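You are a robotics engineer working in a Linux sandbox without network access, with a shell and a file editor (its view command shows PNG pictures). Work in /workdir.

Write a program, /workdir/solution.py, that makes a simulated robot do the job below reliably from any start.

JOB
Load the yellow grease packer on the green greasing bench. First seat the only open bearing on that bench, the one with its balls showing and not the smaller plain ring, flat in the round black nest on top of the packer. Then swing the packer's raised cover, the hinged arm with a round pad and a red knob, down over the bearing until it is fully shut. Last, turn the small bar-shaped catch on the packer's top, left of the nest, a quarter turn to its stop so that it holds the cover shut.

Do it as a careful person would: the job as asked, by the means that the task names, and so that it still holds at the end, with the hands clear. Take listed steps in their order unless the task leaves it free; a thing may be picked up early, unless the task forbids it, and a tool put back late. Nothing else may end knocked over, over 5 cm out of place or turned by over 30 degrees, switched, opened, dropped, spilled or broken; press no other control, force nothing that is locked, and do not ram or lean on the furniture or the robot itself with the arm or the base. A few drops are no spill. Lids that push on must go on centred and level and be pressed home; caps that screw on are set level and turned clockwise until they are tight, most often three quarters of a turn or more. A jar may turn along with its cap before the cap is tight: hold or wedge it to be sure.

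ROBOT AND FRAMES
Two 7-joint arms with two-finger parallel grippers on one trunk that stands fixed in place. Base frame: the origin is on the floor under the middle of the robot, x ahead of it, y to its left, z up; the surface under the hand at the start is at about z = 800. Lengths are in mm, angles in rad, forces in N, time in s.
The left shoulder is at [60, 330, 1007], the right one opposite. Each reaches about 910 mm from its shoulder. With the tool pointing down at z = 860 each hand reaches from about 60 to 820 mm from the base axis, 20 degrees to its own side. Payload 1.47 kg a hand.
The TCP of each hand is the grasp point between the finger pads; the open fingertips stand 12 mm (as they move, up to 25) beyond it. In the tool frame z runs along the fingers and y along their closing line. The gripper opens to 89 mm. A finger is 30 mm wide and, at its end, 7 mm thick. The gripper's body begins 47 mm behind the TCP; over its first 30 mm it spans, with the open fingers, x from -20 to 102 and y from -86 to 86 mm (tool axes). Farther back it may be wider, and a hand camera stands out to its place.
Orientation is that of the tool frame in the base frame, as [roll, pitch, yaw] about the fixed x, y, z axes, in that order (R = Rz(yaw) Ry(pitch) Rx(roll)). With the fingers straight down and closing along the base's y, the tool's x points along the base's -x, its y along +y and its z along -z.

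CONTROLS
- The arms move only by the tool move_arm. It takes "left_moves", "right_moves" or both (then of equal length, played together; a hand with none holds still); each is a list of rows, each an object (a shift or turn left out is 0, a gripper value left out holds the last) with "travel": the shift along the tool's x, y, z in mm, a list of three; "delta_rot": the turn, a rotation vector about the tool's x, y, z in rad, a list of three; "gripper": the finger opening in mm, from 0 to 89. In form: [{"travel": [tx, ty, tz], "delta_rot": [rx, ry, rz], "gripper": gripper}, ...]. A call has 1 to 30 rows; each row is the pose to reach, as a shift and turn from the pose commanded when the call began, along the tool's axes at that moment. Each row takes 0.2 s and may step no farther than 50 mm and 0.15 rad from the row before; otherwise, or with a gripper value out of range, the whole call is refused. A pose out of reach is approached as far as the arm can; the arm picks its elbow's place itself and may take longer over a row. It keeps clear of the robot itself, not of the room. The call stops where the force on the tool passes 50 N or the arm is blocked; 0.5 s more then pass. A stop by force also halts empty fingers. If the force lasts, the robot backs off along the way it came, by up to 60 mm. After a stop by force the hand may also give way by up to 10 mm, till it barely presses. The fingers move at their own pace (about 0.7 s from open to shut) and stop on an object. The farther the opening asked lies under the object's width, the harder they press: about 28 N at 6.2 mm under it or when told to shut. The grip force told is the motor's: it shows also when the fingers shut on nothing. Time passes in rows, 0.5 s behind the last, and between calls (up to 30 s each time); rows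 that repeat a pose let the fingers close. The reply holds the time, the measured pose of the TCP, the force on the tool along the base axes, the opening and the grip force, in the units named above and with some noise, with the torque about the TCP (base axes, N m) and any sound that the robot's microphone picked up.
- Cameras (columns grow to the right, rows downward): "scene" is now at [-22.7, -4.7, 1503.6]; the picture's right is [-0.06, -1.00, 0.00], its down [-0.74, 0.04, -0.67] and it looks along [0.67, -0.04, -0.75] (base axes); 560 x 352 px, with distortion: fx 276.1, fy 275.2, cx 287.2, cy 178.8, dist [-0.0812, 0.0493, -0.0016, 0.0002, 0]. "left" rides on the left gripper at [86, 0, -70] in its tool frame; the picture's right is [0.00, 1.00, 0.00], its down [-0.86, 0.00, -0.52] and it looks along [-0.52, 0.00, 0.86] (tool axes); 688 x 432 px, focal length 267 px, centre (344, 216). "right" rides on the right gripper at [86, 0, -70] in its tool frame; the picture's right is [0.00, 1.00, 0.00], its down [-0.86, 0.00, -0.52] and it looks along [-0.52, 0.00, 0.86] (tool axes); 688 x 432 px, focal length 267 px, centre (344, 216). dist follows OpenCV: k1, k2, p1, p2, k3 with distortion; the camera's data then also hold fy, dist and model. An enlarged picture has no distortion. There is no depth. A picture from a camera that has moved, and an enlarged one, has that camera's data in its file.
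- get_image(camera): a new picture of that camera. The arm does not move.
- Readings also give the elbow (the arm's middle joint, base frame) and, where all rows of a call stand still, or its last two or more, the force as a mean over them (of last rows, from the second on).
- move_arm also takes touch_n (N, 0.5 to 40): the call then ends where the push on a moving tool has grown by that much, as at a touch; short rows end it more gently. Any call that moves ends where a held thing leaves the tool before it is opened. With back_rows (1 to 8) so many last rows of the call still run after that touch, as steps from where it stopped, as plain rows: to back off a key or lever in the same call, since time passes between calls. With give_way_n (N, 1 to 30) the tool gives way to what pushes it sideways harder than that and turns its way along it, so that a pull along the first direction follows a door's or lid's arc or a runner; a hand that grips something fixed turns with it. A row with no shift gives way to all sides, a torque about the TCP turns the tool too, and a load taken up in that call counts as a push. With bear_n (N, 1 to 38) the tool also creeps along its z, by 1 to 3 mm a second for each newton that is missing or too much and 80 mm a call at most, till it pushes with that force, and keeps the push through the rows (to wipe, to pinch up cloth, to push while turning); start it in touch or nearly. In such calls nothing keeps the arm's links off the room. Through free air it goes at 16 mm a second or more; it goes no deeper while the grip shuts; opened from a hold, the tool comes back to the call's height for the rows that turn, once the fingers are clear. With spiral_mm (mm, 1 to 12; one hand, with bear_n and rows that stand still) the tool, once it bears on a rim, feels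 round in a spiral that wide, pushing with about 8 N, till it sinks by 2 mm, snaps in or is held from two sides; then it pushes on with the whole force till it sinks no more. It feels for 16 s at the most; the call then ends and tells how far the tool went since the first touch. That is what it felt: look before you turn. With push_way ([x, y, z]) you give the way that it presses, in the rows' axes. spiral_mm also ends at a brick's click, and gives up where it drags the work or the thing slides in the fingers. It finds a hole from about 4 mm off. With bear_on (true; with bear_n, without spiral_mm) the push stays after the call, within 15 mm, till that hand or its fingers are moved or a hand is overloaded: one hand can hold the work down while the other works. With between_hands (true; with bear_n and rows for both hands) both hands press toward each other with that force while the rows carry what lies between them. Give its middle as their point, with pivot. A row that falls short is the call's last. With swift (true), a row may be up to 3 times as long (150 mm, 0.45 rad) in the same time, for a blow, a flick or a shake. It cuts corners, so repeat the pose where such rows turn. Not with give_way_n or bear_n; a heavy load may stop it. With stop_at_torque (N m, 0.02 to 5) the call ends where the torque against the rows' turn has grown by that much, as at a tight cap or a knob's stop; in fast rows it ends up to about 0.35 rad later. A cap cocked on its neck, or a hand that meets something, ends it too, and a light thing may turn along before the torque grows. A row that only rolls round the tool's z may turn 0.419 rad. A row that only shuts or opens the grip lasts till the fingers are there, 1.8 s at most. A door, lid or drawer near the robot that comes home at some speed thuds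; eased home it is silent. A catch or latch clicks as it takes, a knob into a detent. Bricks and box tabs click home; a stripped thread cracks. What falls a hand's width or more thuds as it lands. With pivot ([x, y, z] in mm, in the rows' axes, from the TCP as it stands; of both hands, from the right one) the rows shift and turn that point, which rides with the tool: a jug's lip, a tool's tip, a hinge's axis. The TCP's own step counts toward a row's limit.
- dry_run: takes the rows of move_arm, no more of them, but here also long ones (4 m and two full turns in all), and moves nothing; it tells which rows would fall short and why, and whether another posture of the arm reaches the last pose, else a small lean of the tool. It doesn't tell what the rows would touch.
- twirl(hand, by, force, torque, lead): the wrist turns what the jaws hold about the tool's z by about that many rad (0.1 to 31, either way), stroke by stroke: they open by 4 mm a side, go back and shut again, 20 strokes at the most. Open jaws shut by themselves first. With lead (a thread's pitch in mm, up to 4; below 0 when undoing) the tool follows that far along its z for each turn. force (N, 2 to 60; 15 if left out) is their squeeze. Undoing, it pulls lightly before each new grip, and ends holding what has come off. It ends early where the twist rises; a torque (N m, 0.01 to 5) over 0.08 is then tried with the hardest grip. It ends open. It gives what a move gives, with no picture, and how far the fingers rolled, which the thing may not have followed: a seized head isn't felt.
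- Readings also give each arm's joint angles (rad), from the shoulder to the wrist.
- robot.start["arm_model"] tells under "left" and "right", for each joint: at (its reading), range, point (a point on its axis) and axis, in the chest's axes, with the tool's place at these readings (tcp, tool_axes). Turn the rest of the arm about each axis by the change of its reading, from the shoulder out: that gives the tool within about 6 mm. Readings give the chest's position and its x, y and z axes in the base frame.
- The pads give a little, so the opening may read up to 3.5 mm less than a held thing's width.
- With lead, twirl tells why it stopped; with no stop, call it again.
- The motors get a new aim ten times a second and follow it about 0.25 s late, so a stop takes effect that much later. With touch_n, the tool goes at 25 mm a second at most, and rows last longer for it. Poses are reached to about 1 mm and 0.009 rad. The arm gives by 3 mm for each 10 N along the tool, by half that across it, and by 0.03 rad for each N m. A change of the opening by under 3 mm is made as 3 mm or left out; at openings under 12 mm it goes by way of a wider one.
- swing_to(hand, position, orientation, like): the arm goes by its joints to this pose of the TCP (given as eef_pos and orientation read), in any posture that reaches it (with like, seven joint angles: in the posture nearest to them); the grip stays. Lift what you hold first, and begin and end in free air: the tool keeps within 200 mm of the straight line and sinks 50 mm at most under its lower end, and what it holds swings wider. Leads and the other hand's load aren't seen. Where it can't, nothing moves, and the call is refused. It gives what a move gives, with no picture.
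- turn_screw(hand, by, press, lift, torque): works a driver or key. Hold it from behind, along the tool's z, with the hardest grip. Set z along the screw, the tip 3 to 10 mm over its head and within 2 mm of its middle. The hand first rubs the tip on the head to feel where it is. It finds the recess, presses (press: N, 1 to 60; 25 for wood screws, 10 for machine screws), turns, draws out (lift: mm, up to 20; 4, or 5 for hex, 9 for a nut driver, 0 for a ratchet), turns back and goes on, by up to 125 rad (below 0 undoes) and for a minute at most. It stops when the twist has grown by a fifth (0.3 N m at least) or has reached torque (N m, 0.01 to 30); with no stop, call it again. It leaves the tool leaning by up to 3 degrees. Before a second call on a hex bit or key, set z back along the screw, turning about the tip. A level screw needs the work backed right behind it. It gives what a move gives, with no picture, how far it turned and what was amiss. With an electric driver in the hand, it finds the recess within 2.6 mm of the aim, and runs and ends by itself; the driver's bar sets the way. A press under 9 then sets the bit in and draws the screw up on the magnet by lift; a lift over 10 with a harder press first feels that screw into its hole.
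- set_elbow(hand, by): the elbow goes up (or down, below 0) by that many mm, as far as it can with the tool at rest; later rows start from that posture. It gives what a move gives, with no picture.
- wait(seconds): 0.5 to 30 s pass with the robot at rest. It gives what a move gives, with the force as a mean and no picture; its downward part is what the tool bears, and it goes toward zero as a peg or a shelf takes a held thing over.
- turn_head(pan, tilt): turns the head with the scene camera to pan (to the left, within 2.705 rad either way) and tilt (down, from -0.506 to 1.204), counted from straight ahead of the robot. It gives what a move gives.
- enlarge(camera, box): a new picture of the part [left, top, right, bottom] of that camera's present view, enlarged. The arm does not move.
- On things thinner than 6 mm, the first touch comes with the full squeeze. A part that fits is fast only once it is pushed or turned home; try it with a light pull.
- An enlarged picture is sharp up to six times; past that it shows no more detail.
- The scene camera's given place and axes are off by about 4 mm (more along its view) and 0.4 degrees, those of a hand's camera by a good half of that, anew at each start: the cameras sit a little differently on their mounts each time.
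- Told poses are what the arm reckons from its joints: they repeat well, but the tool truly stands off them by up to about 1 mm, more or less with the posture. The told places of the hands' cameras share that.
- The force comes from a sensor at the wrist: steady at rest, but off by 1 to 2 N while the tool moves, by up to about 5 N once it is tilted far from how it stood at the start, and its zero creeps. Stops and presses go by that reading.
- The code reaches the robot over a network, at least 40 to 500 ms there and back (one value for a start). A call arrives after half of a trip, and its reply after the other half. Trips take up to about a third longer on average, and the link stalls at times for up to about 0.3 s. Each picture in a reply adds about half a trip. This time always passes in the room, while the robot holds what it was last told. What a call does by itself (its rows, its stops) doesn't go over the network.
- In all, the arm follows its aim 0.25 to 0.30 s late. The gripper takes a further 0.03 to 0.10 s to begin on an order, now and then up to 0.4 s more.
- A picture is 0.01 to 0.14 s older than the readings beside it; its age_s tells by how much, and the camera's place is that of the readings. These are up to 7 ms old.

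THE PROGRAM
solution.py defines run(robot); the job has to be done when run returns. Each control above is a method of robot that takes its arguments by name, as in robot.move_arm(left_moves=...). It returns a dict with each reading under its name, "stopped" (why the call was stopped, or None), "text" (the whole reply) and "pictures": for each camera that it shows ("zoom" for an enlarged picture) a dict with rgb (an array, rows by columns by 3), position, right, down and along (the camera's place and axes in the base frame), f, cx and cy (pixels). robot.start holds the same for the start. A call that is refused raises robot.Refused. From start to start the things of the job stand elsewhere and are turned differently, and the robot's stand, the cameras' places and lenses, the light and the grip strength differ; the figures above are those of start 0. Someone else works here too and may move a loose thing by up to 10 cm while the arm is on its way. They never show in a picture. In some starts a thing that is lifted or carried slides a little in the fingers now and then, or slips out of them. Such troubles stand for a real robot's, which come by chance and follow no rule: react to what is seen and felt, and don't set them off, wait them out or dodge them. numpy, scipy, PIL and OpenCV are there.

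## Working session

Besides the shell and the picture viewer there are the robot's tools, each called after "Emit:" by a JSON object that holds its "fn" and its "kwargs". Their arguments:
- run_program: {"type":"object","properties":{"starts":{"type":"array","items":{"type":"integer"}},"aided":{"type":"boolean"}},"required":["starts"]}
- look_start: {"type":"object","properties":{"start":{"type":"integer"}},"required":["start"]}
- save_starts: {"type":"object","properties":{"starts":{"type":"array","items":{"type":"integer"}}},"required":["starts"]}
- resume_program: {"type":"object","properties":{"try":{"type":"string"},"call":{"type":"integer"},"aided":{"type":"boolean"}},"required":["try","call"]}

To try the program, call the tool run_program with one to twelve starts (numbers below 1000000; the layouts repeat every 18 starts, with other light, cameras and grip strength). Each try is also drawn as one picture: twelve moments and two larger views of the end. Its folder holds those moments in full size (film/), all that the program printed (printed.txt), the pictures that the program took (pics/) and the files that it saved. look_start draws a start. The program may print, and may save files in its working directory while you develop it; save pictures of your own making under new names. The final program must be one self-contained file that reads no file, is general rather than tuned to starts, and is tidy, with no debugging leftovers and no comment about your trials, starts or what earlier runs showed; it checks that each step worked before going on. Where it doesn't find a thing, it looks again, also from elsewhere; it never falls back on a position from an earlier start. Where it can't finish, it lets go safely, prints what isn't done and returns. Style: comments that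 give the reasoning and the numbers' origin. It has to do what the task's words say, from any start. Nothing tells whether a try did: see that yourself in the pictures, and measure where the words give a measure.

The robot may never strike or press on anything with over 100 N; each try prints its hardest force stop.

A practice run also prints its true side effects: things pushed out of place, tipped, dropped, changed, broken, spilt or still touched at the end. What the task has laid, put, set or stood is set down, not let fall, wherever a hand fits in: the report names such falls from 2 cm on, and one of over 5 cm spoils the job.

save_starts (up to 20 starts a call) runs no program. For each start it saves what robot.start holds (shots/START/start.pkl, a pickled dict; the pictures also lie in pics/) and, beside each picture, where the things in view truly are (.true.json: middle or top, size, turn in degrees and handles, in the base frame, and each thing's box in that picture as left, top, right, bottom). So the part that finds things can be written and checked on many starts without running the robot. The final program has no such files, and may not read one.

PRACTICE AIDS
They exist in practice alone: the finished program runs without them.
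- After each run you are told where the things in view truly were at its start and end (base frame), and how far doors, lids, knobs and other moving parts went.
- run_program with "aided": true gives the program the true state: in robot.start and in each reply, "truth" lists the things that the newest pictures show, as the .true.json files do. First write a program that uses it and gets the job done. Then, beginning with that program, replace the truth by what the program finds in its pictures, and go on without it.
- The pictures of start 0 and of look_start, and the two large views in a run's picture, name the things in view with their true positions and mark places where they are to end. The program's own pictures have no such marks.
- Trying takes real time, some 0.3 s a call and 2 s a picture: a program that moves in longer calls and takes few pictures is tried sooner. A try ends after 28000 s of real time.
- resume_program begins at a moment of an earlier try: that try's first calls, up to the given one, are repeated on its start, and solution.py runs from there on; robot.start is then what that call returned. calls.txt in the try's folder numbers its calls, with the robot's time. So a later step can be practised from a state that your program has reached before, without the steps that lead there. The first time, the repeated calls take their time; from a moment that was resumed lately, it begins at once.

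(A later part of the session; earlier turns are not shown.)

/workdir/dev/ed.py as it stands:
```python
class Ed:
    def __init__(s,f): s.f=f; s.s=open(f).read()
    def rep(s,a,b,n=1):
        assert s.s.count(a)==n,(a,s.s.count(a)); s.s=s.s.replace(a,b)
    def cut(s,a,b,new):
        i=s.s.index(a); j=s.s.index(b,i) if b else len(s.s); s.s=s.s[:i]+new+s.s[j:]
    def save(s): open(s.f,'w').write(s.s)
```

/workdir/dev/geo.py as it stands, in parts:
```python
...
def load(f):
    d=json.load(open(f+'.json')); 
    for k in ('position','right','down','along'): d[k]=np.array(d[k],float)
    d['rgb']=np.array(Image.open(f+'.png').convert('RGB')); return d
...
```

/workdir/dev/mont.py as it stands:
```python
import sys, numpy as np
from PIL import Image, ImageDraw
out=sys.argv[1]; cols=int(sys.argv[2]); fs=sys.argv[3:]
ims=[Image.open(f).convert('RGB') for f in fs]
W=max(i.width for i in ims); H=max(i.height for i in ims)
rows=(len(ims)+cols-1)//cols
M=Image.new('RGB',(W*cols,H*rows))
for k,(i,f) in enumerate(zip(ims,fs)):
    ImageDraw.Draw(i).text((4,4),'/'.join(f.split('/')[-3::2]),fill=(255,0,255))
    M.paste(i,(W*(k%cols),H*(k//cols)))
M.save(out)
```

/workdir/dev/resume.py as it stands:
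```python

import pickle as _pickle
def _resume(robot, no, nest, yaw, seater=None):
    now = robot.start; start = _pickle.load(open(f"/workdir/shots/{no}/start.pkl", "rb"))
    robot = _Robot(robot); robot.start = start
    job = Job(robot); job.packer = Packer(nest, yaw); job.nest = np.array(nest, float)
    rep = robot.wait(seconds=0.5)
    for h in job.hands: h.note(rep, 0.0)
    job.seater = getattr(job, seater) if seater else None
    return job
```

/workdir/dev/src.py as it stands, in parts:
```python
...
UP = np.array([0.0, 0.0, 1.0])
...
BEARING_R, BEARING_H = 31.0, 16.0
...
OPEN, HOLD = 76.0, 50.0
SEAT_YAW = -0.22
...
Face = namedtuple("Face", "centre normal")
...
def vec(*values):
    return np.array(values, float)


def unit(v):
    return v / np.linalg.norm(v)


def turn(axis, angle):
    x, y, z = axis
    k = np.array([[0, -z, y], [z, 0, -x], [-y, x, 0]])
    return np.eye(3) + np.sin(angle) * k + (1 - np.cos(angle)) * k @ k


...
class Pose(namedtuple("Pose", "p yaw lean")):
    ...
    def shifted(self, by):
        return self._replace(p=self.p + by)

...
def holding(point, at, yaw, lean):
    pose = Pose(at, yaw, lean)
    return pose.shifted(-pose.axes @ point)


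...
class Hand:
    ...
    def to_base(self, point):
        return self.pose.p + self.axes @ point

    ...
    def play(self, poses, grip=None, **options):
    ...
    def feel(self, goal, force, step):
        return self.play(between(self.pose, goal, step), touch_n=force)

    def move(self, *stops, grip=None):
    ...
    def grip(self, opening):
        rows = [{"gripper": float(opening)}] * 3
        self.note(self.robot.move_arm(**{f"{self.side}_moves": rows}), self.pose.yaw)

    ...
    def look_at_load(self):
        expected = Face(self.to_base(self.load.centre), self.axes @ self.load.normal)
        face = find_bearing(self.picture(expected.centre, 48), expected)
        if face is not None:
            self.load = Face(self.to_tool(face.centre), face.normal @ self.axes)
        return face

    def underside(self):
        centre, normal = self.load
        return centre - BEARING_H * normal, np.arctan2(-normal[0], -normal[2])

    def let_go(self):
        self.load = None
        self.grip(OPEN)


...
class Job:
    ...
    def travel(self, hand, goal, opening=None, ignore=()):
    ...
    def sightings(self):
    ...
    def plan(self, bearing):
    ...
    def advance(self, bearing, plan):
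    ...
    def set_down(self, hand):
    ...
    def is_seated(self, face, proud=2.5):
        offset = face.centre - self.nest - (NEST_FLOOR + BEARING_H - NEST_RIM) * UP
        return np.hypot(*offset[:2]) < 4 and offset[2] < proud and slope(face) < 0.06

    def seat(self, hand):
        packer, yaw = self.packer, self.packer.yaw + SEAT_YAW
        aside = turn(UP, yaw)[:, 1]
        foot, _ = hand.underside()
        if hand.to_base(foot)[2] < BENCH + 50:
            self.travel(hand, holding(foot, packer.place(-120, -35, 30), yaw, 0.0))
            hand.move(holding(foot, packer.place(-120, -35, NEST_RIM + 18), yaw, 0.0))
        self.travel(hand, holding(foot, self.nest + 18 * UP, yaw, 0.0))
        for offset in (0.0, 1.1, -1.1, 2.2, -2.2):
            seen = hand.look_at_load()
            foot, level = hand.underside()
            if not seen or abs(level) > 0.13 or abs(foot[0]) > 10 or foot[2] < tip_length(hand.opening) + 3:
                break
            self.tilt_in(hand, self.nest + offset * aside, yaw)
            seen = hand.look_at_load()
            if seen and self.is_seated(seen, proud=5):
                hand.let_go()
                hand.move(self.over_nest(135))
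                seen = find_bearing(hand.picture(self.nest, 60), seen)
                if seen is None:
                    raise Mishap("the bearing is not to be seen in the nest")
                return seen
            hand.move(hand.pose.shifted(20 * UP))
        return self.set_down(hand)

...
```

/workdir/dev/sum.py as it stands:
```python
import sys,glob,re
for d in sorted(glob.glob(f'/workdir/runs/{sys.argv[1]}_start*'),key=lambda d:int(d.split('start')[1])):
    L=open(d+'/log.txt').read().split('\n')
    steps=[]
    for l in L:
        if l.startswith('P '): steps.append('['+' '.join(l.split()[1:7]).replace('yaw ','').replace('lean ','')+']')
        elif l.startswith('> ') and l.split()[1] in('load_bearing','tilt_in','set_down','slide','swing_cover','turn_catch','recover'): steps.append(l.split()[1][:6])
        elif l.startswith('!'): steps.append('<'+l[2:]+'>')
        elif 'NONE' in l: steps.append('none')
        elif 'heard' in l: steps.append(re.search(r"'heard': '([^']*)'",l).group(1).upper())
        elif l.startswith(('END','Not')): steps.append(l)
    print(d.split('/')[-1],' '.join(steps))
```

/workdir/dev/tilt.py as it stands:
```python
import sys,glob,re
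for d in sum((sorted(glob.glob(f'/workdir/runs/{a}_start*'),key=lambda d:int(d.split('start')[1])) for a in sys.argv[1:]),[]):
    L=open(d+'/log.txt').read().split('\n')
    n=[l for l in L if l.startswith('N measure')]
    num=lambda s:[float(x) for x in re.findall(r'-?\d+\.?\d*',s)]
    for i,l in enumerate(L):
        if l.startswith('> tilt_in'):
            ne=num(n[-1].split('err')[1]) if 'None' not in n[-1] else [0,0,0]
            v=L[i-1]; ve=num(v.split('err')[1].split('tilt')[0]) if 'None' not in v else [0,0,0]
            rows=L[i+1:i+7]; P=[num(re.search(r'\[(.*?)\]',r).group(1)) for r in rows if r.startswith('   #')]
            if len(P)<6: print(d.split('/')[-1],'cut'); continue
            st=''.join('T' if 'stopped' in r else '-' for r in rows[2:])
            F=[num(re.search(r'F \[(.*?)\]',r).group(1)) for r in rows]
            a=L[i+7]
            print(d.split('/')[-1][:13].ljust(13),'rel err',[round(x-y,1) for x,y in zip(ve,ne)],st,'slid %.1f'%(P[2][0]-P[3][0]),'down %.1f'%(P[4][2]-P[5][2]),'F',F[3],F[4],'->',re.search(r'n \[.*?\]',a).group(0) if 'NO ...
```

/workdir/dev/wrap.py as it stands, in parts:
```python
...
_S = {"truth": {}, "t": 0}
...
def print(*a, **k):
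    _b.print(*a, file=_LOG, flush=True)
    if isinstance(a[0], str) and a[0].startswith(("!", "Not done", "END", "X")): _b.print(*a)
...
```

Emit:
{"fn": "run_program", "kwargs": {"starts": [80,81,82,85,83]}}

```text
start 80: the program ran to its end; ended at 58 s after 40 calls; force stops 0; side effects: none; picture: runs/028_start80/film.png
truly, at the start (base frame, mm): open bearing middle [378.0, -21.0, 808.0], turned -80.0 degrees; grease packer nest top [615.0, -25.0, 868.0], turned -90.0 degrees; grease packer clamp middle [741.0, -25.0, 1009.0], turned to 95.0 degrees (shut 0.0, open 95.0); grease packer catch middle [571.0, 28.0, 922.0], turned to 90.0 degrees (shut 0.0, open 90.0); shrink freezer power switch middle [510.0, 240.0, 1000.0], turned to 90.0 degrees (shut 0.0, open 90.0); grease pump lever middle [640.0, -200.0, 1024.0], turned to -0.0 degrees (shut 0.0, open 50.0); shrink freezer door middle [528.0, 460.0, 990.0], turned to 0.0 degrees (shut 0.0, open 115.0); inner ring middle [378.0, -21.0, 808.0], turned to 0.0 degrees (shut 0.0, open 360.0); grease rag middle [360.0, -298.0, 801.0], its own corners [[270.0, -232.0, 801.0], [271.0, -233.0, 803.0], [466.0, -272.0, 802.0], [466.0, -269.0, 801.0]], 53% lying open; steel ball middle [670.0, -400.0, 1028.0], turned 90.0 degrees; steel ball middle [670.0, -400.0, 1014.0], turned 90.0 degrees; steel ball middle [670.0, -400.0, 1000.0], turned 90.0 degrees
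truly, at the end (base frame, mm): open bearing middle [615.0, -26.0, 876.0], turned -84.0 degrees; grease packer nest top [615.0, -25.0, 868.0], turned -90.0 degrees; grease packer clamp middle [741.0, -25.0, 1009.0], turned to 95.0 degrees (shut 0.0, open 95.0); grease packer catch middle [571.0, 28.0, 922.0], turned to 90.0 degrees (shut 0.0, open 90.0); shrink freezer door middle [528.0, 460.0, 990.0], turned to 0.0 degrees (shut 0.0, open 115.0); shrink freezer power switch middle [510.0, 240.0, 1000.0], turned to 90.0 degrees (shut 0.0, open 90.0); grease rag middle [360.0, -298.0, 801.0], its own corners [[270.0, -232.0, 801.0], [271.0, -233.0, 803.0], [466.0, -272.0, 802.0], [466.0, -269.0, 801.0]], 53% lying open; inner ring middle [370.0, 242.0, 808.0], turned 78.0 degrees; steel ball middle [670.0, -400.0, 1028.0], turned 90.0 degrees; steel ball middle [670.0, -400.0, 1014.0], turned 90.0 degrees; steel ball middle [670.0, -400.0, 1000.0], turned 90.0 degrees; steel ball middle [670.0, -400.0, 986.0], turned 90.0 degrees; ball dispenser plunger middle [629.0, -400.0, 918.0], slid to -0.0 (shut 0.0, open 23.0)
truly, parts that move: grease packer clamp turns from 0 (shut) to 95 (open) degrees: 95 at the start, 95 to 95 on the way, 95 at the end; grease packer catch turns from 0 (shut) to 90 (open) degrees: 90 at the start, 90 to 90 on the way, 90 at the end; shrink freezer power switch turns from 0 (shut) to 90 (open) degrees: 90 at the start, 90 to 90 on the way, 90 at the end; grease pump lever turns from 0 (shut) to 50 (open) degrees: -0 at the start, -0 to -0 on the way, -0 at the end; shrink freezer door turns from 0 (shut) to 115 (open) degrees: 0 at the start, 0 to 0 on the way, 0 at the end; inner ring turns from 0 (shut) to 360 (open) degrees: 0 at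 the start, 0 to 0 on the way, 0 at the end; inner ring turns from 0 (shut) to 360 (open) degrees: 0 at the start, 0 to 0 on the way, 0 at the end; ball dispenser plunger slides from 0 (shut) to 23 (open) mm: -0 at the start, -0 to -0 on the way, -0 at the end
X case 0 {'n': 0, 'off': (35, 0), 'times': 2}
END t 57.4

start 81: the program ran to its end; ended at 55 s after 40 calls; force stops 0; side effects: none; picture: runs/028_start81/film.png
truly, at the start (base frame, mm): open bearing middle [363.0, -79.0, 808.0], turned 10.0 degrees; grease packer nest top [615.0, 25.0, 868.0], turned -90.0 degrees; grease packer clamp middle [741.0, 25.0, 1009.0], turned to 95.0 degrees (shut 0.0, open 95.0); grease packer catch middle [571.0, 78.0, 922.0], turned to 90.0 degrees (shut 0.0, open 90.0); shrink freezer power switch middle [510.0, 290.0, 1000.0], turned to 90.0 degrees (shut 0.0, open 90.0); grease pump lever middle [640.0, -150.0, 1024.0], turned to -0.0 degrees (shut 0.0, open 50.0); inner ring middle [370.0, 1.0, 808.0], turned 78.0 degrees; shrink freezer door middle [527.0, 510.0, 990.0], turned to 0.0 degrees (shut 0.0, open 115.0)
truly, at the end (base frame, mm): open bearing middle [615.0, 25.0, 876.0], turned 59.0 degrees; grease packer nest top [615.0, 25.0, 868.0], turned -90.0 degrees; grease packer clamp middle [741.0, 25.0, 1009.0], turned to 95.0 degrees (shut 0.0, open 95.0); grease packer catch middle [571.0, 78.0, 922.0], turned to 90.0 degrees (shut 0.0, open 90.0); shrink freezer power switch middle [510.0, 290.0, 1000.0], turned to 90.0 degrees (shut 0.0, open 90.0); shrink freezer door middle [527.0, 510.0, 990.0], turned to 0.0 degrees (shut 0.0, open 115.0); grease rag middle [360.0, -248.0, 801.0], its own corners [[270.0, -182.0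, 801.0], [271.0, -183.0, 803.0], [466.0, -222.0, 802.0], [466.0, -219.0, 801.0]], 53% lying open; steel ball middle [670.0, -350.0, 1028.0], turned 90.0 degrees; steel ball middle [670.0, -350.0, 1014.0], turned 90.0 degrees; steel ball middle [670.0, -350.0, 1000.0], turned 90.0 degrees
truly, parts that move: grease packer clamp turns from 0 (shut) to 95 (open) degrees: 95 at the start, 95 to 95 on the way, 95 at the end; grease packer catch turns from 0 (shut) to 90 (open) degrees: 90 at the start, 90 to 90 on the way, 90 at the end; shrink freezer power switch turns from 0 (shut) to 90 (open) degrees: 90 at the start, 90 to 90 on the way, 90 at the end; grease pump lever turns from 0 (shut) to 50 (open) degrees: -0 at the start, -0 to -0 on the way, -0 at the end; shrink freezer door turns from 0 (shut) to 115 (open) degrees: 0 at the start, 0 to 0 on the way, 0 at the end; inner ring turns from 0 (shut) to 360 (open) degrees: 0 at the start, 0 to 0 on the way, 0 at the end; ball dispenser plunger slides from 0 (shut) to 23 (open) mm: -0 at the start, -0 to -0 on the way, -0 at the end; inner ring turns from 0 (shut) to 360 (open) degrees: -0 at the start, -0 to -0 on the way, -0 at the end
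X case 1 {'n': 0, 'off': (-18, -36), 'times': 2}
END t 54.8

start 82: the program ran to its end; ended at 92 s after 63 calls; force stops 0; side effects: none; picture: runs/028_start82/film.png
truly, at the start (base frame, mm): open bearing middle [247.0, -178.0, 808.0], turned 153.0 degrees; grease packer nest top [565.0, -25.0, 868.0], turned -90.0 degrees; grease packer clamp middle [691.0, -25.0, 1009.0], turned to 95.0 degrees (shut 0.0, open 95.0); grease packer catch middle [521.0, 28.0, 922.0], turned to 90.0 degrees (shut 0.0, open 90.0); shrink freezer power switch middle [460.0, 240.0, 1000.0], turned to 90.0 degrees (shut 0.0, open 90.0); grease pump lever middle [590.0, -200.0, 1024.0], turned to -0.0 degrees (shut 0.0, open 50.0); shrink freezer door middle [478.0, 460.0, 990.0], turned to 0.0 degrees (shut 0.0, open 115.0)
truly, at the end (base frame, mm): open bearing middle [564.0, -25.0, 876.0], turned 144.0 degrees; grease packer nest top [565.0, -25.0, 868.0], turned -90.0 degrees; grease packer clamp middle [691.0, -25.0, 1009.0], turned to 95.0 degrees (shut 0.0, open 95.0); grease packer catch middle [521.0, 28.0, 922.0], turned to 90.0 degrees (shut 0.0, open 90.0); shrink freezer door middle [478.0, 460.0, 990.0], turned to 0.0 degrees (shut 0.0, open 115.0); shrink freezer power switch middle [460.0, 240.0, 1000.0], turned to 90.0 degrees (shut 0.0, open 90.0); steel ball middle [620.0, -400.0, 1028.0], turned 90.0 degrees; steel ball middle [620.0, -400.0, 1014.0], turned 90.0 degrees; steel ball middle [620.0, -400.0, 1000.0], turned 90.0 degrees; grease rag middle [310.0, -298.0, 801.0], its own corners [[220.0, -232.0, 801.0], [221.0, -233.0, 803.0], [416.0, -272.0, 802.0], [416.0, -269.0, 801.0]], 53% lying open; steel ball middle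 [620.0, -400.0, 986.0], turned 90.0 degrees; ball dispenser plunger middle [579.0, -400.0, 918.0], slid to -0.0 (shut 0.0, open 23.0); steel ball middle [620.0, -400.0, 972.0], turned 90.0 degrees; steel ball middle [620.0, -400.0, 959.0], turned 90.0 degrees; grease pump lever middle [590.0, -200.0, 1024.0], turned to -0.0 degrees (shut 0.0, open 50.0); steel ball middle [620.0, -400.0, 945.0], turned 90.0 degrees
truly, parts that move: grease packer clamp turns from 0 (shut) to 95 (open) degrees: 95 at the start, 95 to 95 on the way, 95 at the end; grease packer catch turns from 0 (shut) to 90 (open) degrees: 90 at the start, 90 to 90 on the way, 90 at the end; shrink freezer power switch turns from 0 (shut) to 90 (open) degrees: 90 at the start, 90 to 90 on the way, 90 at the end; grease pump lever turns from 0 (shut) to 50 (open) degrees: -0 at the start, -0 to -0 on the way, -0 at the end; shrink freezer door turns from 0 (shut) to 115 (open) degrees: 0 at the start, 0 to 0 on the way, 0 at the end; ball dispenser plunger slides from 0 (shut) to 23 (open) mm: -0 at the start, -0 to -0 on the way, -0 at the end; inner ring turns from 0 (shut) to 360 (open) degrees: 0 at the start, 0 to 0 on the way, 0 at the end; inner ring turns from 0 (shut) to 360 (open) degrees: 0 at the start, 0 to 0 on the way, 0 at the end
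X case 2 {'n': 0, 'off': (70, 70), 'times': 1}
END t 91.8

start 85: the program ran to its end; ended at 69 s after 51 calls; force stops 0; side effects: none; picture: runs/028_start85/film.png
truly, at the start (base frame, mm): open bearing middle [313.0, -74.0, 808.0], turned 162.0 degrees; grease packer nest top [615.0, -75.0, 868.0], turned -90.0 degrees; grease packer clamp middle [741.0, -75.0, 1009.0], turned to 95.0 degrees (shut 0.0, open 95.0); grease packer catch middle [571.0, -22.0, 922.0], turned to 90.0 degrees (shut 0.0, open 90.0); shrink freezer power switch middle [510.0, 190.0, 1000.0], turned to 90.0 degrees (shut 0.0, open 90.0); grease pump lever middle [640.0, -250.0, 1024.0], turned to -0.0 degrees (shut 0.0, open 50.0); inner ring middle [287.0, 90.0, 808.0], turned 78.0 degrees
truly, at the end (base frame, mm): open bearing middle [615.0, -75.0, 876.0], turned 156.0 degrees; grease packer nest top [615.0, -75.0, 868.0], turned -90.0 degrees; grease packer clamp middle [741.0, -75.0, 1009.0], turned to 95.0 degrees (shut 0.0, open 95.0); grease packer catch middle [571.0, -22.0, 922.0], turned to 90.0 degrees (shut 0.0, open 90.0); shrink freezer door middle [527.0, 410.0, 990.0], turned to 0.0 degrees (shut 0.0, open 115.0); shrink freezer power switch middle [510.0, 190.0, 1000.0], turned to 90.0 degrees (shut 0.0, open 90.0); grease rag middle [360.0, -348.0, 801.0], its own corners [[270.0, -282.0, 801.0], [271.0, -283.0, 803.0], [466.0, -322.0, 802.0], [466.0, -319.0, 801.0]], 53% lying open; steel ball middle [670.0, -450.0, 1028.0], turned 90.0 degrees; steel ball middle [670.0, -450.0, 1014.0], turned 90.0 degrees; grease pump lever middle [640.0, -250.0, 1024.0], turned to -0.0 degrees (shut 0.0, open 50.0); steel ball middle [670.0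, -450.0, 1000.0], turned 90.0 degrees; steel ball middle [670.0, -450.0, 986.0], turned 90.0 degrees; ball dispenser plunger middle [629.0, -450.0, 918.0], slid to -0.0 (shut 0.0, open 23.0)
truly, parts that move: grease packer clamp turns from 0 (shut) to 95 (open) degrees: 95 at the start, 95 to 95 on the way, 95 at the end; grease packer catch turns from 0 (shut) to 90 (open) degrees: 90 at the start, 90 to 90 on the way, 90 at the end; shrink freezer power switch turns from 0 (shut) to 90 (open) degrees: 90 at the start, 90 to 90 on the way, 90 at the end; grease pump lever turns from 0 (shut) to 50 (open) degrees: -0 at the start, -0 to -0 on the way, -0 at the end; shrink freezer door turns from 0 (shut) to 115 (open) degrees: 0 at the start, 0 to 0 on the way, 0 at the end; ball dispenser plunger slides from 0 (shut) to 23 (open) mm: -0 at the start, -0 to -0 on the way, -0 at the end; inner ring turns from 0 (shut) to 360 (open) degrees: -0 at the start, -0 to -0 on the way, 0 at the end; inner ring turns from 0 (shut) to 360 (open) degrees: -0 at the start, -0 to -0 on the way, -0 at the end
X case 3 {'n': 0, 'off': (-13, 3), 'times': 3}
END t 69.3

start 83: the program ran to its end; ended at 148 s after 108 calls; force stops 0; side effects: none; picture: runs/028_start83/film.png
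truly, at the start (base frame, mm): open bearing middle [446.0, 18.0, 808.0], turned 82.0 degrees; grease packer nest top [615.0, 25.0, 868.0], turned -90.0 degrees; grease packer clamp middle [741.0, 25.0, 1009.0], turned to 95.0 degrees (shut 0.0, open 95.0); grease packer catch middle [571.0, 78.0, 922.0], turned to 90.0 degrees (shut 0.0, open 90.0); grease pump lever middle [640.0, -150.0, 1024.0], turned to -0.0 degrees (shut 0.0, open 50.0); shrink freezer power switch middle [510.0, 290.0, 1000.0], turned to 90.0 degrees (shut 0.0, open 90.0); steel ball middle [670.0, -350.0, 1028.0], turned 90.0 degrees; steel ball middle [670.0, -350.0, 1014.0], turned 90.0 degrees; grease rag middle [360.0, -248.0, 801.0], its own corners [[270.0, -182.0, 801.0], [271.0, -183.0, 803.0], [466.0, -222.0, 802.0], [466.0, -219.0, 801.0]], 53% lying open; steel ball middle [670.0, -350.0, 1000.0], turned 90.0 degrees; inner ring middle [446.0, 18.0, 808.0], turned to 0.0 degrees (shut 0.0, open 360.0); steel ball middle [670.0, -350.0, 986.0], turned 90.0 degrees; steel ball middle [670.0, -350.0, 972.0], turned 90.0 degrees
truly, at the end (base frame, mm): open bearing middle [614.0, 26.0, 876.0], turned 73.0 degrees; grease packer nest top [615.0, 25.0, 868.0], turned -90.0 degrees; grease packer clamp middle [741.0, 25.0, 1009.0], turned to 95.0 degrees (shut 0.0, open 95.0); grease packer catch middle [571.0, 78.0, 922.0], turned to 90.0 degrees (shut 0.0, open 90.0); shrink freezer power switch middle [510.0, 290.0, 1000.0], turned to 90.0 degrees (shut 0.0, open 90.0); shrink freezer door middle [527.0, 510.0, 990.0], turned to 0.0 degrees (shut 0.0, open 115.0); grease rag middle [360.0, -248.0, 801.0], its own corners [[270.0, -182.0, 801.0], [271.0, -183.0, 803.0], [466.0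, -222.0, 802.0], [466.0, -219.0, 801.0]], 53% lying open; steel ball middle [670.0, -350.0, 1028.0], turned 90.0 degrees; steel ball middle [670.0, -350.0, 1014.0], turned 90.0 degrees; inner ring middle [325.0, 190.0, 808.0], turned 78.0 degrees; steel ball middle [670.0, -350.0, 1000.0], turned 90.0 degrees
truly, parts that move: grease packer clamp turns from 0 (shut) to 95 (open) degrees: 95 at the start, 95 to 95 on the way, 95 at the end; grease packer catch turns from 0 (shut) to 90 (open) degrees: 90 at the start, 90 to 90 on the way, 90 at the end; grease pump lever turns from 0 (shut) to 50 (open) degrees: -0 at the start, -0 to -0 on the way, -0 at the end; shrink freezer power switch turns from 0 (shut) to 90 (open) degrees: 90 at the start, 90 to 90 on the way, 90 at the end; inner ring turns from 0 (shut) to 360 (open) degrees: 0 at the start, 0 to 0 on the way, 0 at the end; shrink freezer door turns from 0 (shut) to 115 (open) degrees: 0 at the start, 0 to 0 on the way, 0 at the end; inner ring turns from 0 (shut) to 360 (open) degrees: 0 at the start, 0 to 0 on the way, 0 at the end; ball dispenser plunger slides from 0 (shut) to 23 (open) mm: -0 at the start, -0 to -0 on the way, -0 at the end
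X case 4 {'n': 0, 'off': (-60, -70), 'times': 2}
! pick_up: the fingers missed the bearing
! advance: the fingers missed the bearing
! load_bearing: the fingers missed the bearing
END t 148.0
```

```bash
cd /workdir && python3 dev/sum.py 028 | cut -c1-300; python3 dev/tilt.py 028; sed -n '/> seat/,$p' runs/028_start82/log.txt | grep -E "^V|^>|^P" | cut -c1-140; grep -E "^N" runs/028_start8[23]/log.txt;  sed -n '/> seat/,$p' runs/028_start83/log.txt | grep -E "^V|^>|^P" | cut -c1-140
```

```text
028_start80 load_b [seat right -0.15 0.00] [seat right -0.15 0.00] tilt_i END t 57.4
028_start81 load_b [seat right -0.15 0.00] [seat right -0.90 0.00] tilt_i END t 54.8
028_start82 load_b [seat right -0.15 0.00] [seat right -0.15 0.00] tilt_i set_do [seat right -0.15 0.00] tilt_i END t 91.8
028_start83 load_b [seat right -0.14 0.00] none <pick_up: the fingers missed the bearing> <advance: the fingers missed the bearing> <load_bearing: the fingers missed the bearing> recove load_b [seat right -0.14 0.00] tilt_i tilt_i tilt_i tilt_i tilt_i set_do [seat right -0.14 0.00] tilt_i END t 148.
028_start85 load_b [seat right -0.15 0.00] set_do [seat right -0.15 0.00] tilt_i END t 69.3
028_start80   rel err [0, 0, 0] -T-T slid 1.7 down 4.4 F [0.5, 0.1, -2.0] [1.8, 0.0, -2.0] -> n [-0.013, 0.005]  None
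028_start81   rel err [0, 0, 0] -T-- slid 2.8 down 5.3 F [1.0, -0.5, -1.6] [1.0, -1.0, -1.8] -> n [-0.015, 0.002]  None
028_start82   rel err [0, 0, 0] -T-T slid 2.4 down 2.9 F [0.7, 0.8, -2.2] [2.4, -0.1, 0.2] -> n [0.161, -0.035]  None
028_start82   rel err [0, 0, 0] -T-- slid 3.0 down 5.8 F [1.1, 0.5, -1.4] [2.7, 0.2, -0.2] -> n [-0.019, 0.009]  None
028_start83   rel err [0, 0, 0] -T-T slid 2.5 down 0.0 F [0.8, -0.1, -0.7] [1.5, -0.7, 3.4] -> n [0.007, 0.005]  None
028_start83   rel err [0, 0, 0] -T-T slid 3.5 down 0.1 F [0.9, -0.7, -2.2] [-0.7, 1.0, 0.6] -> n [0.002, 0.004]  None
028_start83   rel err [0, 0, 0] -T-T slid 1.8 down -0.1 F [0.4, 0.7, -2.0] [2.6, 0.8, 3.4] -> n [-0.013, 0.011]  None
028_start83   rel err [0, 0, 0] -T-T slid 2.1 down 0.0 F [-0.6, -1.6, 0.3] [0.9, -3.7, 3.1] -> n [-0.016, 0.005]  None
028_start83   rel err [0, 0, 0] -T-T slid 2.1 down 0.0 F [0.9, 0.1, 0.1] [3.6, 0.6, 2.1] -> n [-0.009, 0.014]  None
028_start83   rel err [0, 0, 0] -T-T slid 2.8 down 4.8 F [0.2, -0.8, -2.3] [2.4, -2.4, -1.8] -> n [-0.013, 0.009]  None
028_start85   rel err [0, 0, 0] -T-T slid 1.7 down 4.4 F [1.5, 0.5, -2.0] [1.6, 0.3, -2.1] -> n [-0.018, 0.009]  None
> seat #22 t27
V #26 bearing [566.2 -22.  915. ] n [-0.011, 0.003] [0.9] d119 err None tilt None
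> tilt_in #26 t33
V #33 bearing [565.5 -23.7 892. ] n [0.161, -0.035] [0.6, 0.83] d120 err None tilt None
V #35 bearing [564.3 -23.2 911.6] n [0.166, -0.036] [0.91] d120 err None tilt None
> set_down #35 t46
V #36 bearing [564.3 -23.  911.6] n [0.166, -0.035] [0.91] d120 err None tilt None
P seat right yaw -0.15 lean 0.00 [-229.6  -90.7   29. ] cpu 0.1
> advance #40 t58
V #43 bearing [ 334.9 -114.4  818.4] n [-0.007, 0.004] [0.94] d192 err None tilt None
V #45 bearing [ 334.8 -114.4  819.4] n [-0.004, -0.001] [0.91] d140 err None tilt None
> pick_up #46 t64
> seat #48 t67
V #52 bearing [565.6 -22.  914.2] n [-0.008, 0.003] [0.89] d120 err None tilt None
> tilt_in #52 t72
V #59 bearing [564.6 -23.7 886.6] n [-0.019, 0.009] [0.85] d119 err None tilt None
V #62 bearing [563.2 -23.7 887.7] n [-0.01, -0.002] [0.89] d143 err None tilt None
runs/028_start82/log.txt:N find_packer [558. -24. 876.] yaw -0.10 [] err None
runs/028_start82/log.txt:N measure_nest [564.5 -23.6 878.9] yaw 0.06 [0.82, 1.0] err None
runs/028_start83/log.txt:N find_packer [612.  15. 876.] yaw 0.00 [] err None
runs/028_start83/log.txt:N measure_nest [613.9  25.1 878.8] yaw 0.31 [0.88, 1.0] err None
> seat #32 t46
V #36 bearing [614.2  24.3 913.9] n [-0.021, -0.0] [0.86] d119 err None tilt None
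> tilt_in #36 t51
V #43 bearing [613.1  24.4 894.2] n [0.007, 0.005] [0.91] d119 err None tilt None
V #45 bearing [613.4  23.9 914.5] n [0.001, -0.002] [0.88] d119 err None tilt None
> tilt_in #45 t62
V #52 bearing [613.4  27.3 894.3] n [0.002, 0.004] [0.91] d119 err None tilt None
V #54 bearing [612.5  26.5 914. ] n [-0.005, 0.006] [0.88] d119 err None tilt None
> tilt_in #54 t74
V #61 bearing [614.5  23.8 894.3] n [-0.013, 0.011] [0.89] d119 err None tilt None
V #63 bearing [613.7  23.7 914.5] n [-0.013, 0.0] [0.88] d119 err None tilt None
> tilt_in #63 t85
V #70 bearing [615.2  27.4 894.4] n [-0.016, 0.005] [0.91] d119 err None tilt None
V #72 bearing [614.4  27.3 913.6] n [-0.008, 0.009] [0.88] d119 err None tilt None
> tilt_in #72 t96
V #79 bearing [614.5  22.8 894.3] n [-0.009, 0.014] [0.9] d119 err None tilt None
> set_down #80 t107
V #81 bearing [614.   22.5 914.3] n [-0.025, 0.012] [0.89] d119 err None tilt None
P seat right yaw -0.14 lean 0.00 [-229.7   -0.2   29. ] cpu 0.1
> advance #85 t118
V #88 bearing [383.1  24.1 818.1] n [-0.016, 0.006] [0.91] d192 err None tilt None
V #90 bearing [382.9  24.1 818.6] n [-0.009, -0.001] [0.93] d140 err None tilt None
> pick_up #91 t122
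> seat #93 t125
V #97 bearing [614.4  25.  913.4] n [-0.02, 0.01] [0.91] d119 err None tilt None
> tilt_in #97 t130
V #104 bearing [614.1  25.  886.5] n [-0.013, 0.009] [0.89] d119 err None tilt None
V #107 bearing [613.2  25.3 887.4] n [-0.015, 0.004] [0.9] d145 err None tilt None
```

```bash
cd /workdir && sed -n '/> pick_up #30/,/> tilt_in #54/p' runs/028_start83/log.txt | cut -c1-175; echo ...; sed -n '/> pick_up #91/,$p' runs/028_start83/log.txt | cut -c1-175 | head -18; echo; sed -n '/> tilt_in #26/,/> set_down/p' runs/028_start82/log.txt | cut -c1-175
```

```text
> pick_up #30 t43
   #31 t45.3 r n3 [445.7  18.7 828.8] [-0.0, 3.0] F [-0.2 -0.4  0. ] w 62.0 j3,7 -0.25 -2.353   
   #32 t46.3 r n2 [445.   18.6 860.3] [-0.0, 3.0] F [-0.1 -0.4 -1.9] w 62.0 j3,7 -0.251 -2.334   
> seat #32 t46
   #33 t47.6 r n3 [493.8 -10.5 859.3] [0.0, 2.92] F [ 0.1 -0.2 -1.8] w 62.0 j3,7 -0.274 -2.372   
   #34 t48.8 r n3 [493.9 -10.2 923.5] [0.0, 2.93] F [ 0.2 -0.1 -1.9] w 62.0 j3,7 -0.269 -2.353   
   #35 t51.0 r n8 [613.4  24.6 924.4] [0.0, 2.93] F [ 0.1 -0.1 -1.8] w 62.0 j3,7 -0.276 -2.452   
V #36 bearing [614.2  24.3 913.9] n [-0.021, -0.0] [0.86] d119 err None tilt None
> tilt_in #36 t51
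   #37 t52.3 r n2 [612.8  25.4 913.6] [0.14, 2.92] F [-0.2 -0.3 -2. ] w 62.0 j3,7 -0.321 -2.386   
   #38 t53.1 r n1 [611.2  26.6 912.3] [0.14, 2.92] F [-0.3 -0.2 -2.1] w 62.0 j3,7 -0.318 -2.388   
   #39 t54.6 r n4 [612.3  24.7 907.7] [0.14, 2.93] F [-0.3 -0.2 -2. ] w 62.0 j3,7 -0.316 -2.395 {'touch_n': 2.5}  
   #40 t57.3 r n13 [609.8  25.5 907.3] [0.14, 2.93] F [ 0.8 -0.1 -0.7] w 62.0 j3,7 -0.314 -2.389 {'touch_n': 3} stopped in row 11 (right hand): the force on the tool changed b
   #41 t59.6 r n8 [613.   24.5 904.9] [-0.02, 2.92] F [ 1.5 -0.7  3.4] w 62.0 j3,7 -0.251 -2.449 {'touch_n': 8}  
   #42 t61.0 r n6 [612.8  24.5 904.9] [-0.02, 2.92] F [ 0.6 -0.2  0.8] w 62.0 j3,7 -0.248 -2.447 {'touch_n': 7} stopped in row 5 (right hand): the force on the tool changed by
V #43 bearing [613.1  24.4 894.2] n [0.007, 0.005] [0.91] d119 err None tilt None
   #44 t62.2 r n1 [613.3  24.5 925.1] [-0.02, 2.92] F [ 0.1  0.2 -1.2] w 62.0 j3,7 -0.244 -2.442   
V #45 bearing [613.4  23.9 914.5] n [0.001, -0.002] [0.88] d119 err None tilt None
> tilt_in #45 t62
   #46 t63.5 r n2 [612.3  27.2 912.4] [0.14, 2.93] F [ 0.  -0.2 -2.3] w 62.0 j3,7 -0.291 -2.381   
   #47 t64.3 r n1 [613.1  26.9 912.3] [0.14, 2.93] F [-0.7 -0.6 -2. ] w 62.0 j3,7 -0.291 -2.381   
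   #48 t65.8 r n4 [612.7  26.7 907.3] [0.14, 2.92] F [-0.6 -0.6 -2.1] w 62.0 j3,7 -0.29 -2.375 {'touch_n': 2.5}  
   #49 t69.1 r n13 [609.2  27.  907.7] [0.14, 2.92] F [ 0.9 -0.7 -2.2] w 62.0 j3,7 -0.29 -2.367 {'touch_n': 3} stopped in row 13 (right hand): the force on the tool changed by
   #50 t71.3 r n8 [611.9  28.9 905.1] [-0.02, 2.93] F [-0.7  1.   0.6] w 62.0 j3,7 -0.222 -2.443 {'touch_n': 8}  
   #51 t72.9 r n6 [613.1  27.6 905. ] [-0.02, 2.93] F [-0.3  0.2  1.7] w 62.0 j3,7 -0.22 -2.443 {'touch_n': 7} stopped in row 5 (right hand): the force on the tool changed by 
V #52 bearing [613.4  27.3 894.3] n [0.002, 0.004] [0.91] d119 err None tilt None
   #53 t74.1 r n1 [611.8  26.9 924.8] [-0.02, 2.93] F [-0.3  0.  -1.4] w 62.0 j3,7 -0.218 -2.435   
V #54 bearing [612.5  26.5 914. ] n [-0.005, 0.006] [0.88] d119 err None tilt None
> tilt_in #54 t74
...
> pick_up #91 t122
   #92 t123.6 r n3 [382.8  23.8 829.1] [-0.0, 3.0] F [-0.3 -0.2  0.3] w 61.6 j3,7 -0.024 -2.18   
   #93 t124.6 r n2 [382.9  23.5 861.4] [-0.0, 3.0] F [ 0.2 -0.3 -1.8] w 61.6 j3,7 -0.021 -2.169   
> seat #93 t125
   #94 t126.2 r n5 [494.1 -10.9 859. ] [-0.0, 2.93] F [ 0.   0.  -1.8] w 61.6 j3,7 -0.131 -2.337   
   #95 t127.5 r n3 [493.7 -10.5 924.4] [0.0, 2.92] F [ 0.1  0.  -2. ] w 61.6 j3,7 -0.126 -2.313   
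   #96 t129.7 r n8 [613.7  25.3 924.4] [0.0, 2.92] F [ 0.1 -0.2 -1.8] w 61.6 j3,7 -0.103 -2.388   
V #97 bearing [614.4  25.  913.4] n [-0.02, 0.01] [0.91] d119 err None tilt None
> tilt_in #97 t130
   #98 t131.0 r n2 [612.1  26.1 914.5] [0.14, 2.92] F [-0.2 -0.2 -1.8] w 61.6 j3,7 -0.183 -2.34   
   #99 t131.8 r n1 [611.8  24.8 913. ] [0.14, 2.92] F [-0.2 -0.4 -1.7] w 61.6 j3,7 -0.185 -2.337   
   #100 t133.2 r n4 [612.2  26.4 906.1] [0.14, 2.93] F [-0.3  0.  -1.8] w 61.6 j3,7 -0.185 -2.33 {'touch_n': 2.5}  
   #101 t136.3 r n13 [609.4  26.4 907.3] [0.14, 2.94] F [ 0.2 -0.8 -2.3] w 61.6 j3,7 -0.178 -2.34 {'touch_n': 3} stopped in row 12 (right hand): the force on the tool changed 
   #102 t138.5 r n8 [613.8  25.6 902.1] [-0.02, 2.92] F [ 2.4 -2.4 -1.8] w 61.6 j3,7 -0.124 -2.403 {'touch_n': 8}  
   #103 t140.6 r n6 [613.8  25.5 897.3] [-0.02, 2.92] F [ 0.9 -1.5 -1.3] w 61.6 j3,7 -0.119 -2.405 {'touch_n': 7} stopped in row 6 (right hand): the force on the tool changed 
V #104 bearing [614.1  25.  886.5] n [-0.013, 0.009] [0.89] d119 err None tilt None
   #105 t142.3 r n3 [612.6  26.1 897.5] [-0.02, 2.92] F [0.2 0.2 0.1] w 76.4 j3,7 -0.119 -2.403   
   #106 t143.3 r n2 [614.8  25.3 934.4] [-0.0, 2.92] F [-0.1 -0.4 -0.5] w 76.4 j3,7 -0.117 -2.393   

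> tilt_in #26 t33
   #27 t34.7 r n2 [561.3 -24.3 912.5] [0.14, 2.93] F [ 0.3  1.  -2. ] w 62.0 j3,7 -0.188 -2.327   
   #28 t35.6 r n1 [563.4 -23.8 912.4] [0.14, 2.93] F [ 0.2  1.1 -2. ] w 62.0 j3,7 -0.187 -2.33   
   #29 t37.3 r n5 [561.3 -24.2 907.3] [0.15, 2.92] F [ 0.1  1.1 -1.9] w 62.0 j3,7 -0.187 -2.318 {'touch_n': 2.5}  
   #30 t40.1 r n12 [558.9 -23.4 907.3] [0.15, 2.92] F [ 0.7  0.8 -2.2] w 62.0 j3,7 -0.187 -2.307 {'touch_n': 3} stopped in row 10 (right hand): the force on the tool changed b
   #31 t42.4 r n8 [563.6 -24.4 904.6] [-0.01, 2.92] F [ 2.4 -0.1  0.2] w 62.0 j3,7 -0.141 -2.433 {'touch_n': 8}  
   #32 t44.4 r n6 [563.4 -24.8 901.7] [-0.02, 2.92] F [ 1.   0.3 -0.5] w 62.0 j3,7 -0.138 -2.429 {'touch_n': 7} stopped in row 6 (right hand): the force on the tool changed by
V #33 bearing [565.5 -23.7 892. ] n [0.161, -0.035] [0.6, 0.83] d120 err None tilt None
   #34 t46.5 r n1 [562.5 -24.2 921.5] [-0.02, 2.92] F [ 0.2  0.1 -1.9] w 62.0 j3,7 -0.134 -2.423   
V #35 bearing [564.3 -23.2 911.6] n [0.166, -0.036] [0.91] d120 err None tilt None
> set_down #35 t46
```

```bash
cd /workdir && grep -n "spiral" -r dev/*.py | cut -c1-200 | head -5; cat > dev/exp_tilt.py <<'EOF'

def tilt2(hand, target, yaw, tip, low, off, pre):
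    ahead = turn(UP, yaw)[:, 0]
    foot, level = hand.underside()
    tipped = level + tip
    for _ in range(2):
        hand.move(holding(foot, target + off * ahead + 9 * UP, yaw, tipped))
    t1 = hand.feel(holding(foot, target + off * ahead + low * UP, yaw, tipped), 2.5, 1.5)
    z = hand.to_base(foot) - target
    t2 = hand.feel(hand.pose.shifted(-(off + 3) * ahead), 3, 0.5)
    z2 = hand.to_base(foot) - target
    edge = foot + BEARING_R * unit(np.cross(hand.load.normal, (0, 1, 0))) + 2 * hand.load.normal
    at = hand.to_base(edge) - pre * ahead
    t3 = hand.play([holding(edge, at, yaw, lean) for lean in np.linspace(tipped, level, 9)[1:]], touch_n=8)
    F = hand.force
    hand.feel(hand.pose.shifted(-9 * UP), 7, 1.5)
    return "".join("-T"[bool(t)] for t in (t1, t2, t3)), z, z2, F
def run(robot):
    _S["quiet"] = True
    job = _resume(robot, NO, NEST, YAW, SIDE); h = job.seater
    h.load = Face(vec(0, 0, 10), vec(0, 0, -1)); yaw = YAW + SEAT_YAW; aside = turn(UP, yaw)[:, 1]
    res = {}
    try:
        for e in ERRS:
            for v in VARS:
                h.look_at_load(); foot, level = h.underside()
                if abs(level) > 0.13:
                    job.set_down(h); b = next(job.sightings()); p = job.plan(b); job.seat = lambda hand: None; job.advance(b, p)
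                    job.travel(h, holding(h.underside()[0], job.nest + 18 * UP, yaw, 0.0)); h.look_at_load(); foot, level = h.underside()
                r = tilt2(h, job.nest + e * aside, yaw, *v)
                s = h.look_at_load(); ok = bool(s and job.is_seated(s, proud=5))
                print("T", v, e, ok, *r, "level %.2f" % level, None if s is None else s.centre - job.nest)
                res.setdefault(v, []).append("+" if ok else "-")
                h.move(h.pose.shifted(20 * UP))
    except Mishap as why: print("X", why)
    for v in res: print("X", v, "".join(res[v]))
EOF
cat > /tmp/cfg.py <<'EOF'
NO, NEST, YAW, SIDE = 11, (613.9, 25.1, 878.8), 0.005, "right"
ERRS = (0, 0.6, -0.6, 1.2, -1.2, 0, 1.8, -1.8)
VARS = ((0.16, 1.8, 3, 0.6), (0.16, -1.0, 3, 0.6), (0.24, 1.5, 3, 0.6), (0.24, -1.0, 3, 0.6))
EOF
cat dev/src.py dev/wrap.py dev/resume.py dev/exp_tilt.py /tmp/cfg.py > solution.py
```

```text
(no output)
```

Emit:
{"fn": "resume_program", "kwargs": {"try": "028_start83", "call": 35}}

```text
start 83: the program ran to its end; ended at 116 s after 51 calls; force stops 0; side effects: none; picture: runs/029_start83/film.png
truly, at the start (base frame, mm): open bearing middle [446.0, 18.0, 808.0], turned 82.0 degrees; grease packer nest top [615.0, 25.0, 868.0], turned -90.0 degrees; grease packer clamp middle [741.0, 25.0, 1009.0], turned to 95.0 degrees (shut 0.0, open 95.0); grease packer catch middle [571.0, 78.0, 922.0], turned to 90.0 degrees (shut 0.0, open 90.0); grease pump lever middle [640.0, -150.0, 1024.0], turned to -0.0 degrees (shut 0.0, open 50.0); shrink freezer power switch middle [510.0, 290.0, 1000.0], turned to 90.0 degrees (shut 0.0, open 90.0); steel ball middle [670.0, -350.0, 1028.0], turned 90.0 degrees; steel ball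 middle [670.0, -350.0, 1014.0], turned 90.0 degrees; grease rag middle [360.0, -248.0, 801.0], its own corners [[270.0, -182.0, 801.0], [271.0, -183.0, 803.0], [466.0, -222.0, 802.0], [466.0, -219.0, 801.0]], 53% lying open; steel ball middle [670.0, -350.0, 1000.0], turned 90.0 degrees; inner ring middle [446.0, 18.0, 808.0], turned to 0.0 degrees (shut 0.0, open 360.0); steel ball middle [670.0, -350.0, 986.0], turned 90.0 degrees; steel ball middle [670.0, -350.0, 972.0], turned 90.0 degrees
truly, at the end (base frame, mm): open bearing middle [614.0, 26.0, 876.0], turned 78.0 degrees; grease packer nest top [615.0, 25.0, 868.0], turned -90.0 degrees; grease packer clamp middle [741.0, 25.0, 1009.0], turned to 95.0 degrees (shut 0.0, open 95.0); grease packer catch middle [571.0, 78.0, 922.0], turned to 90.0 degrees (shut 0.0, open 90.0); inner ring middle [614.0, 26.0, 876.0], turned to 0.0 degrees (shut 0.0, open 360.0); grease pump lever middle [640.0, -150.0, 1024.0], turned to -0.0 degrees (shut 0.0, open 50.0); grease cartridge middle [751.0, -100.0, 895.0], turned -90.0 degrees; shrink freezer power switch middle [510.0, 290.0, 1000.0], turned to 90.0 degrees (shut 0.0, open 90.0); shrink freezer door middle [527.0, 510.0, 990.0], turned to 0.0 degrees (shut 0.0, open 115.0); steel ball middle [670.0, -350.0, 972.0], turned 90.0 degrees; steel ball middle [670.0, -350.0, 986.0], turned 90.0 degrees; steel ball middle [670.0, -350.0, 959.0], turned 90.0 degrees; steel ball middle [670.0, -350.0, 1000.0], turned 90.0 degrees; steel ball middle [670.0, -350.0, 945.0], turned 90.0 degrees; steel ball middle [670.0, -350.0, 1014.0], turned 90.0 degrees; ball dispenser plunger middle [629.0, -350.0, 918.0], slid to -0.0 (shut 0.0, open 23.0)
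truly, parts that move: grease packer clamp turns from 0 (shut) to 95 (open) degrees: 95 at the start, 95 to 95 on the way, 95 at the end; grease packer catch turns from 0 (shut) to 90 (open) degrees: 90 at the start, 90 to 90 on the way, 90 at the end; grease pump lever turns from 0 (shut) to 50 (open) degrees: -0 at the start, -0 to -0 on the way, -0 at the end; shrink freezer power switch turns from 0 (shut) to 90 (open) degrees: 90 at the start, 90 to 90 on the way, 90 at the end; inner ring turns from 0 (shut) to 360 (open) degrees: 0 at the start, 0 to 0 on the way, 0 at the end; shrink freezer door turns from 0 (shut) to 115 (open) degrees: 0 at the start, 0 to 0 on the way, 0 at the end; inner ring turns from 0 (shut) to 360 (open) degrees: 0 at the start, 0 to 0 on the way, 0 at the end; ball dispenser plunger slides from 0 (shut) to 23 (open) mm: -0 at the start, -0 to -0 on the way, -0 at the end
! set_down: the right arm fell short of its goal
X the right arm fell short of its goal
X (0.16, 1.8, 3, 0.6) ++
X (0.16, -1.0, 3, 0.6) +
X (0.24, 1.5, 3, 0.6) +
X (0.24, -1.0, 3, 0.6) +
```

```bash
cd /workdir && cut -c1-200 runs/029_start83/log.txt; tail -5 runs/029_start83/calls.txt
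```

```text
T (0.16, 1.8, 3, 0.6) 0 True -T- [ 2.9 -0.2  1.9] [-0.4  0.6  2.4] [ 3.8  0.6 -0.4] level -0.02 [-0.1  0.3  7.5]
T (0.16, -1.0, 3, 0.6) 0 True -T- [ 2.4 -1.  -1.3] [ 0.5  0.3 -0.6] [ 2.   0.  -1.8] level -0.09 [0.1 0.2 8.5]
T (0.24, 1.5, 3, 0.6) 0 True -T- [ 2.5 -0.8  1.5] [0.7 0.1 1.8] [ 2.3 -0.1 -1.2] level -0.10 [0.4 0.1 8.5]
T (0.24, -1.0, 3, 0.6) 0 True -T- [ 2.6 -1.1 -1.4] [ 1.4 -0.6 -0.8] [0.5 1.7 1.2] level -0.11 [ 0.4 -0.3  8.4]
T (0.16, 1.8, 3, 0.6) 0.6 True -T- [ 3.3 -1.6  1.5] [ 0.4 -0.5  2.4] [ 3.4  0.6 -1.4] level -0.12 [0.2 0.3 8.8]
> set_down #47 t109
! set_down: the right arm fell short of its goal
X the right arm fell short of its goal
X (0.16, 1.8, 3, 0.6) ++
X (0.16, -1.0, 3, 0.6) +
X (0.24, 1.5, 3, 0.6) +
X (0.24, -1.0, 3, 0.6) +
82 109.2 s enlarge
83 109.3 s enlarge
84 112.6 s move_arm
85 114.0 s move_arm
86 115.5 s move_arm
```

```bash
cd /workdir && sed -i 's/^    _S\["quiet"\] = True/    _S["quiet"] = False/' dev/exp_tilt.py && cat dev/src.py dev/wrap.py dev/resume.py dev/exp_tilt.py /tmp/cfg.py > solution.py; ls runs/029_start83/film; python3 dev/mont.py /tmp/m.png 2 $(ls runs/029_start83/film/* | tail -2)
```

```text
00_0s.png
01_14s.png
02_20s.png
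03_33s.png
04_45s.png
05_59s.png
06_64s.png
07_75s.png
08_87s.png
09_99s.png
10_106s.png
11_116s.png
```

View /tmp/m.png

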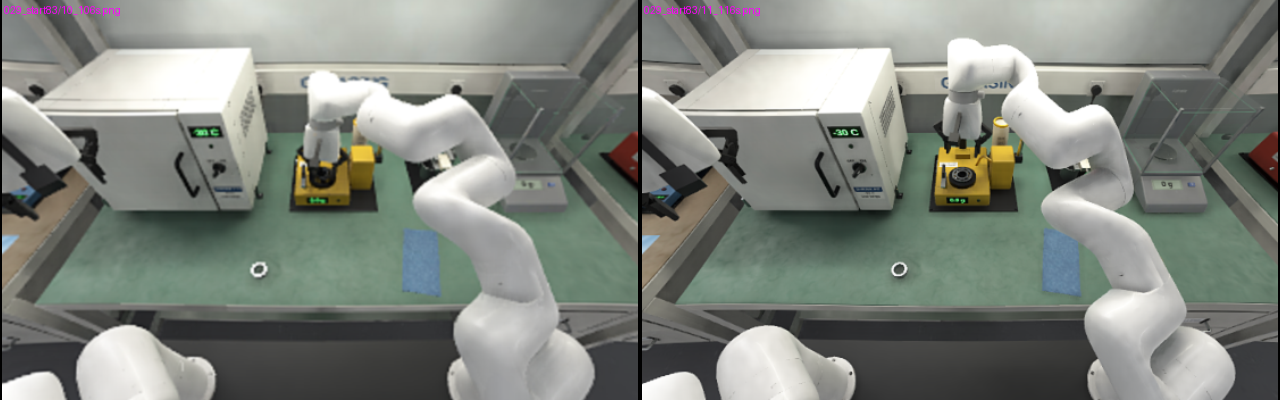

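```bash
cd /workdir && python3 - <<'EOF'
import sys; sys.path.insert(0,'dev')
from ed import Ed
e=Ed('dev/src.py')
e.rep("            hand.move(hand.pose.shifted(20 * UP))\n","            hand.move(hand.pose.shifted(12 * UP), Pose(hand.pose.p + 20 * UP, yaw, 0.0))\n")
e.save()
e=Ed('dev/exp_tilt.py')
e.rep("""                h.move(h.pose.shifted(20 * UP))
""","""                if ok:
                    h.let_go(); h.move(holding((0, 0, 21.5), job.nest - 0.5 * UP, yaw, 0.0)); h.grip(HOLD)
                    h.load = Face(vec(0, 0, 13), vec(0, 0, -1))
                h.move(h.pose.shifted(12 * UP), Pose(h.pose.p + 20 * UP, yaw, 0.0))
""")
e.save()
EOF
cat dev/src.py dev/wrap.py dev/resume.py dev/exp_tilt.py /tmp/cfg.py > solution.py
```

```text
(no output)
```

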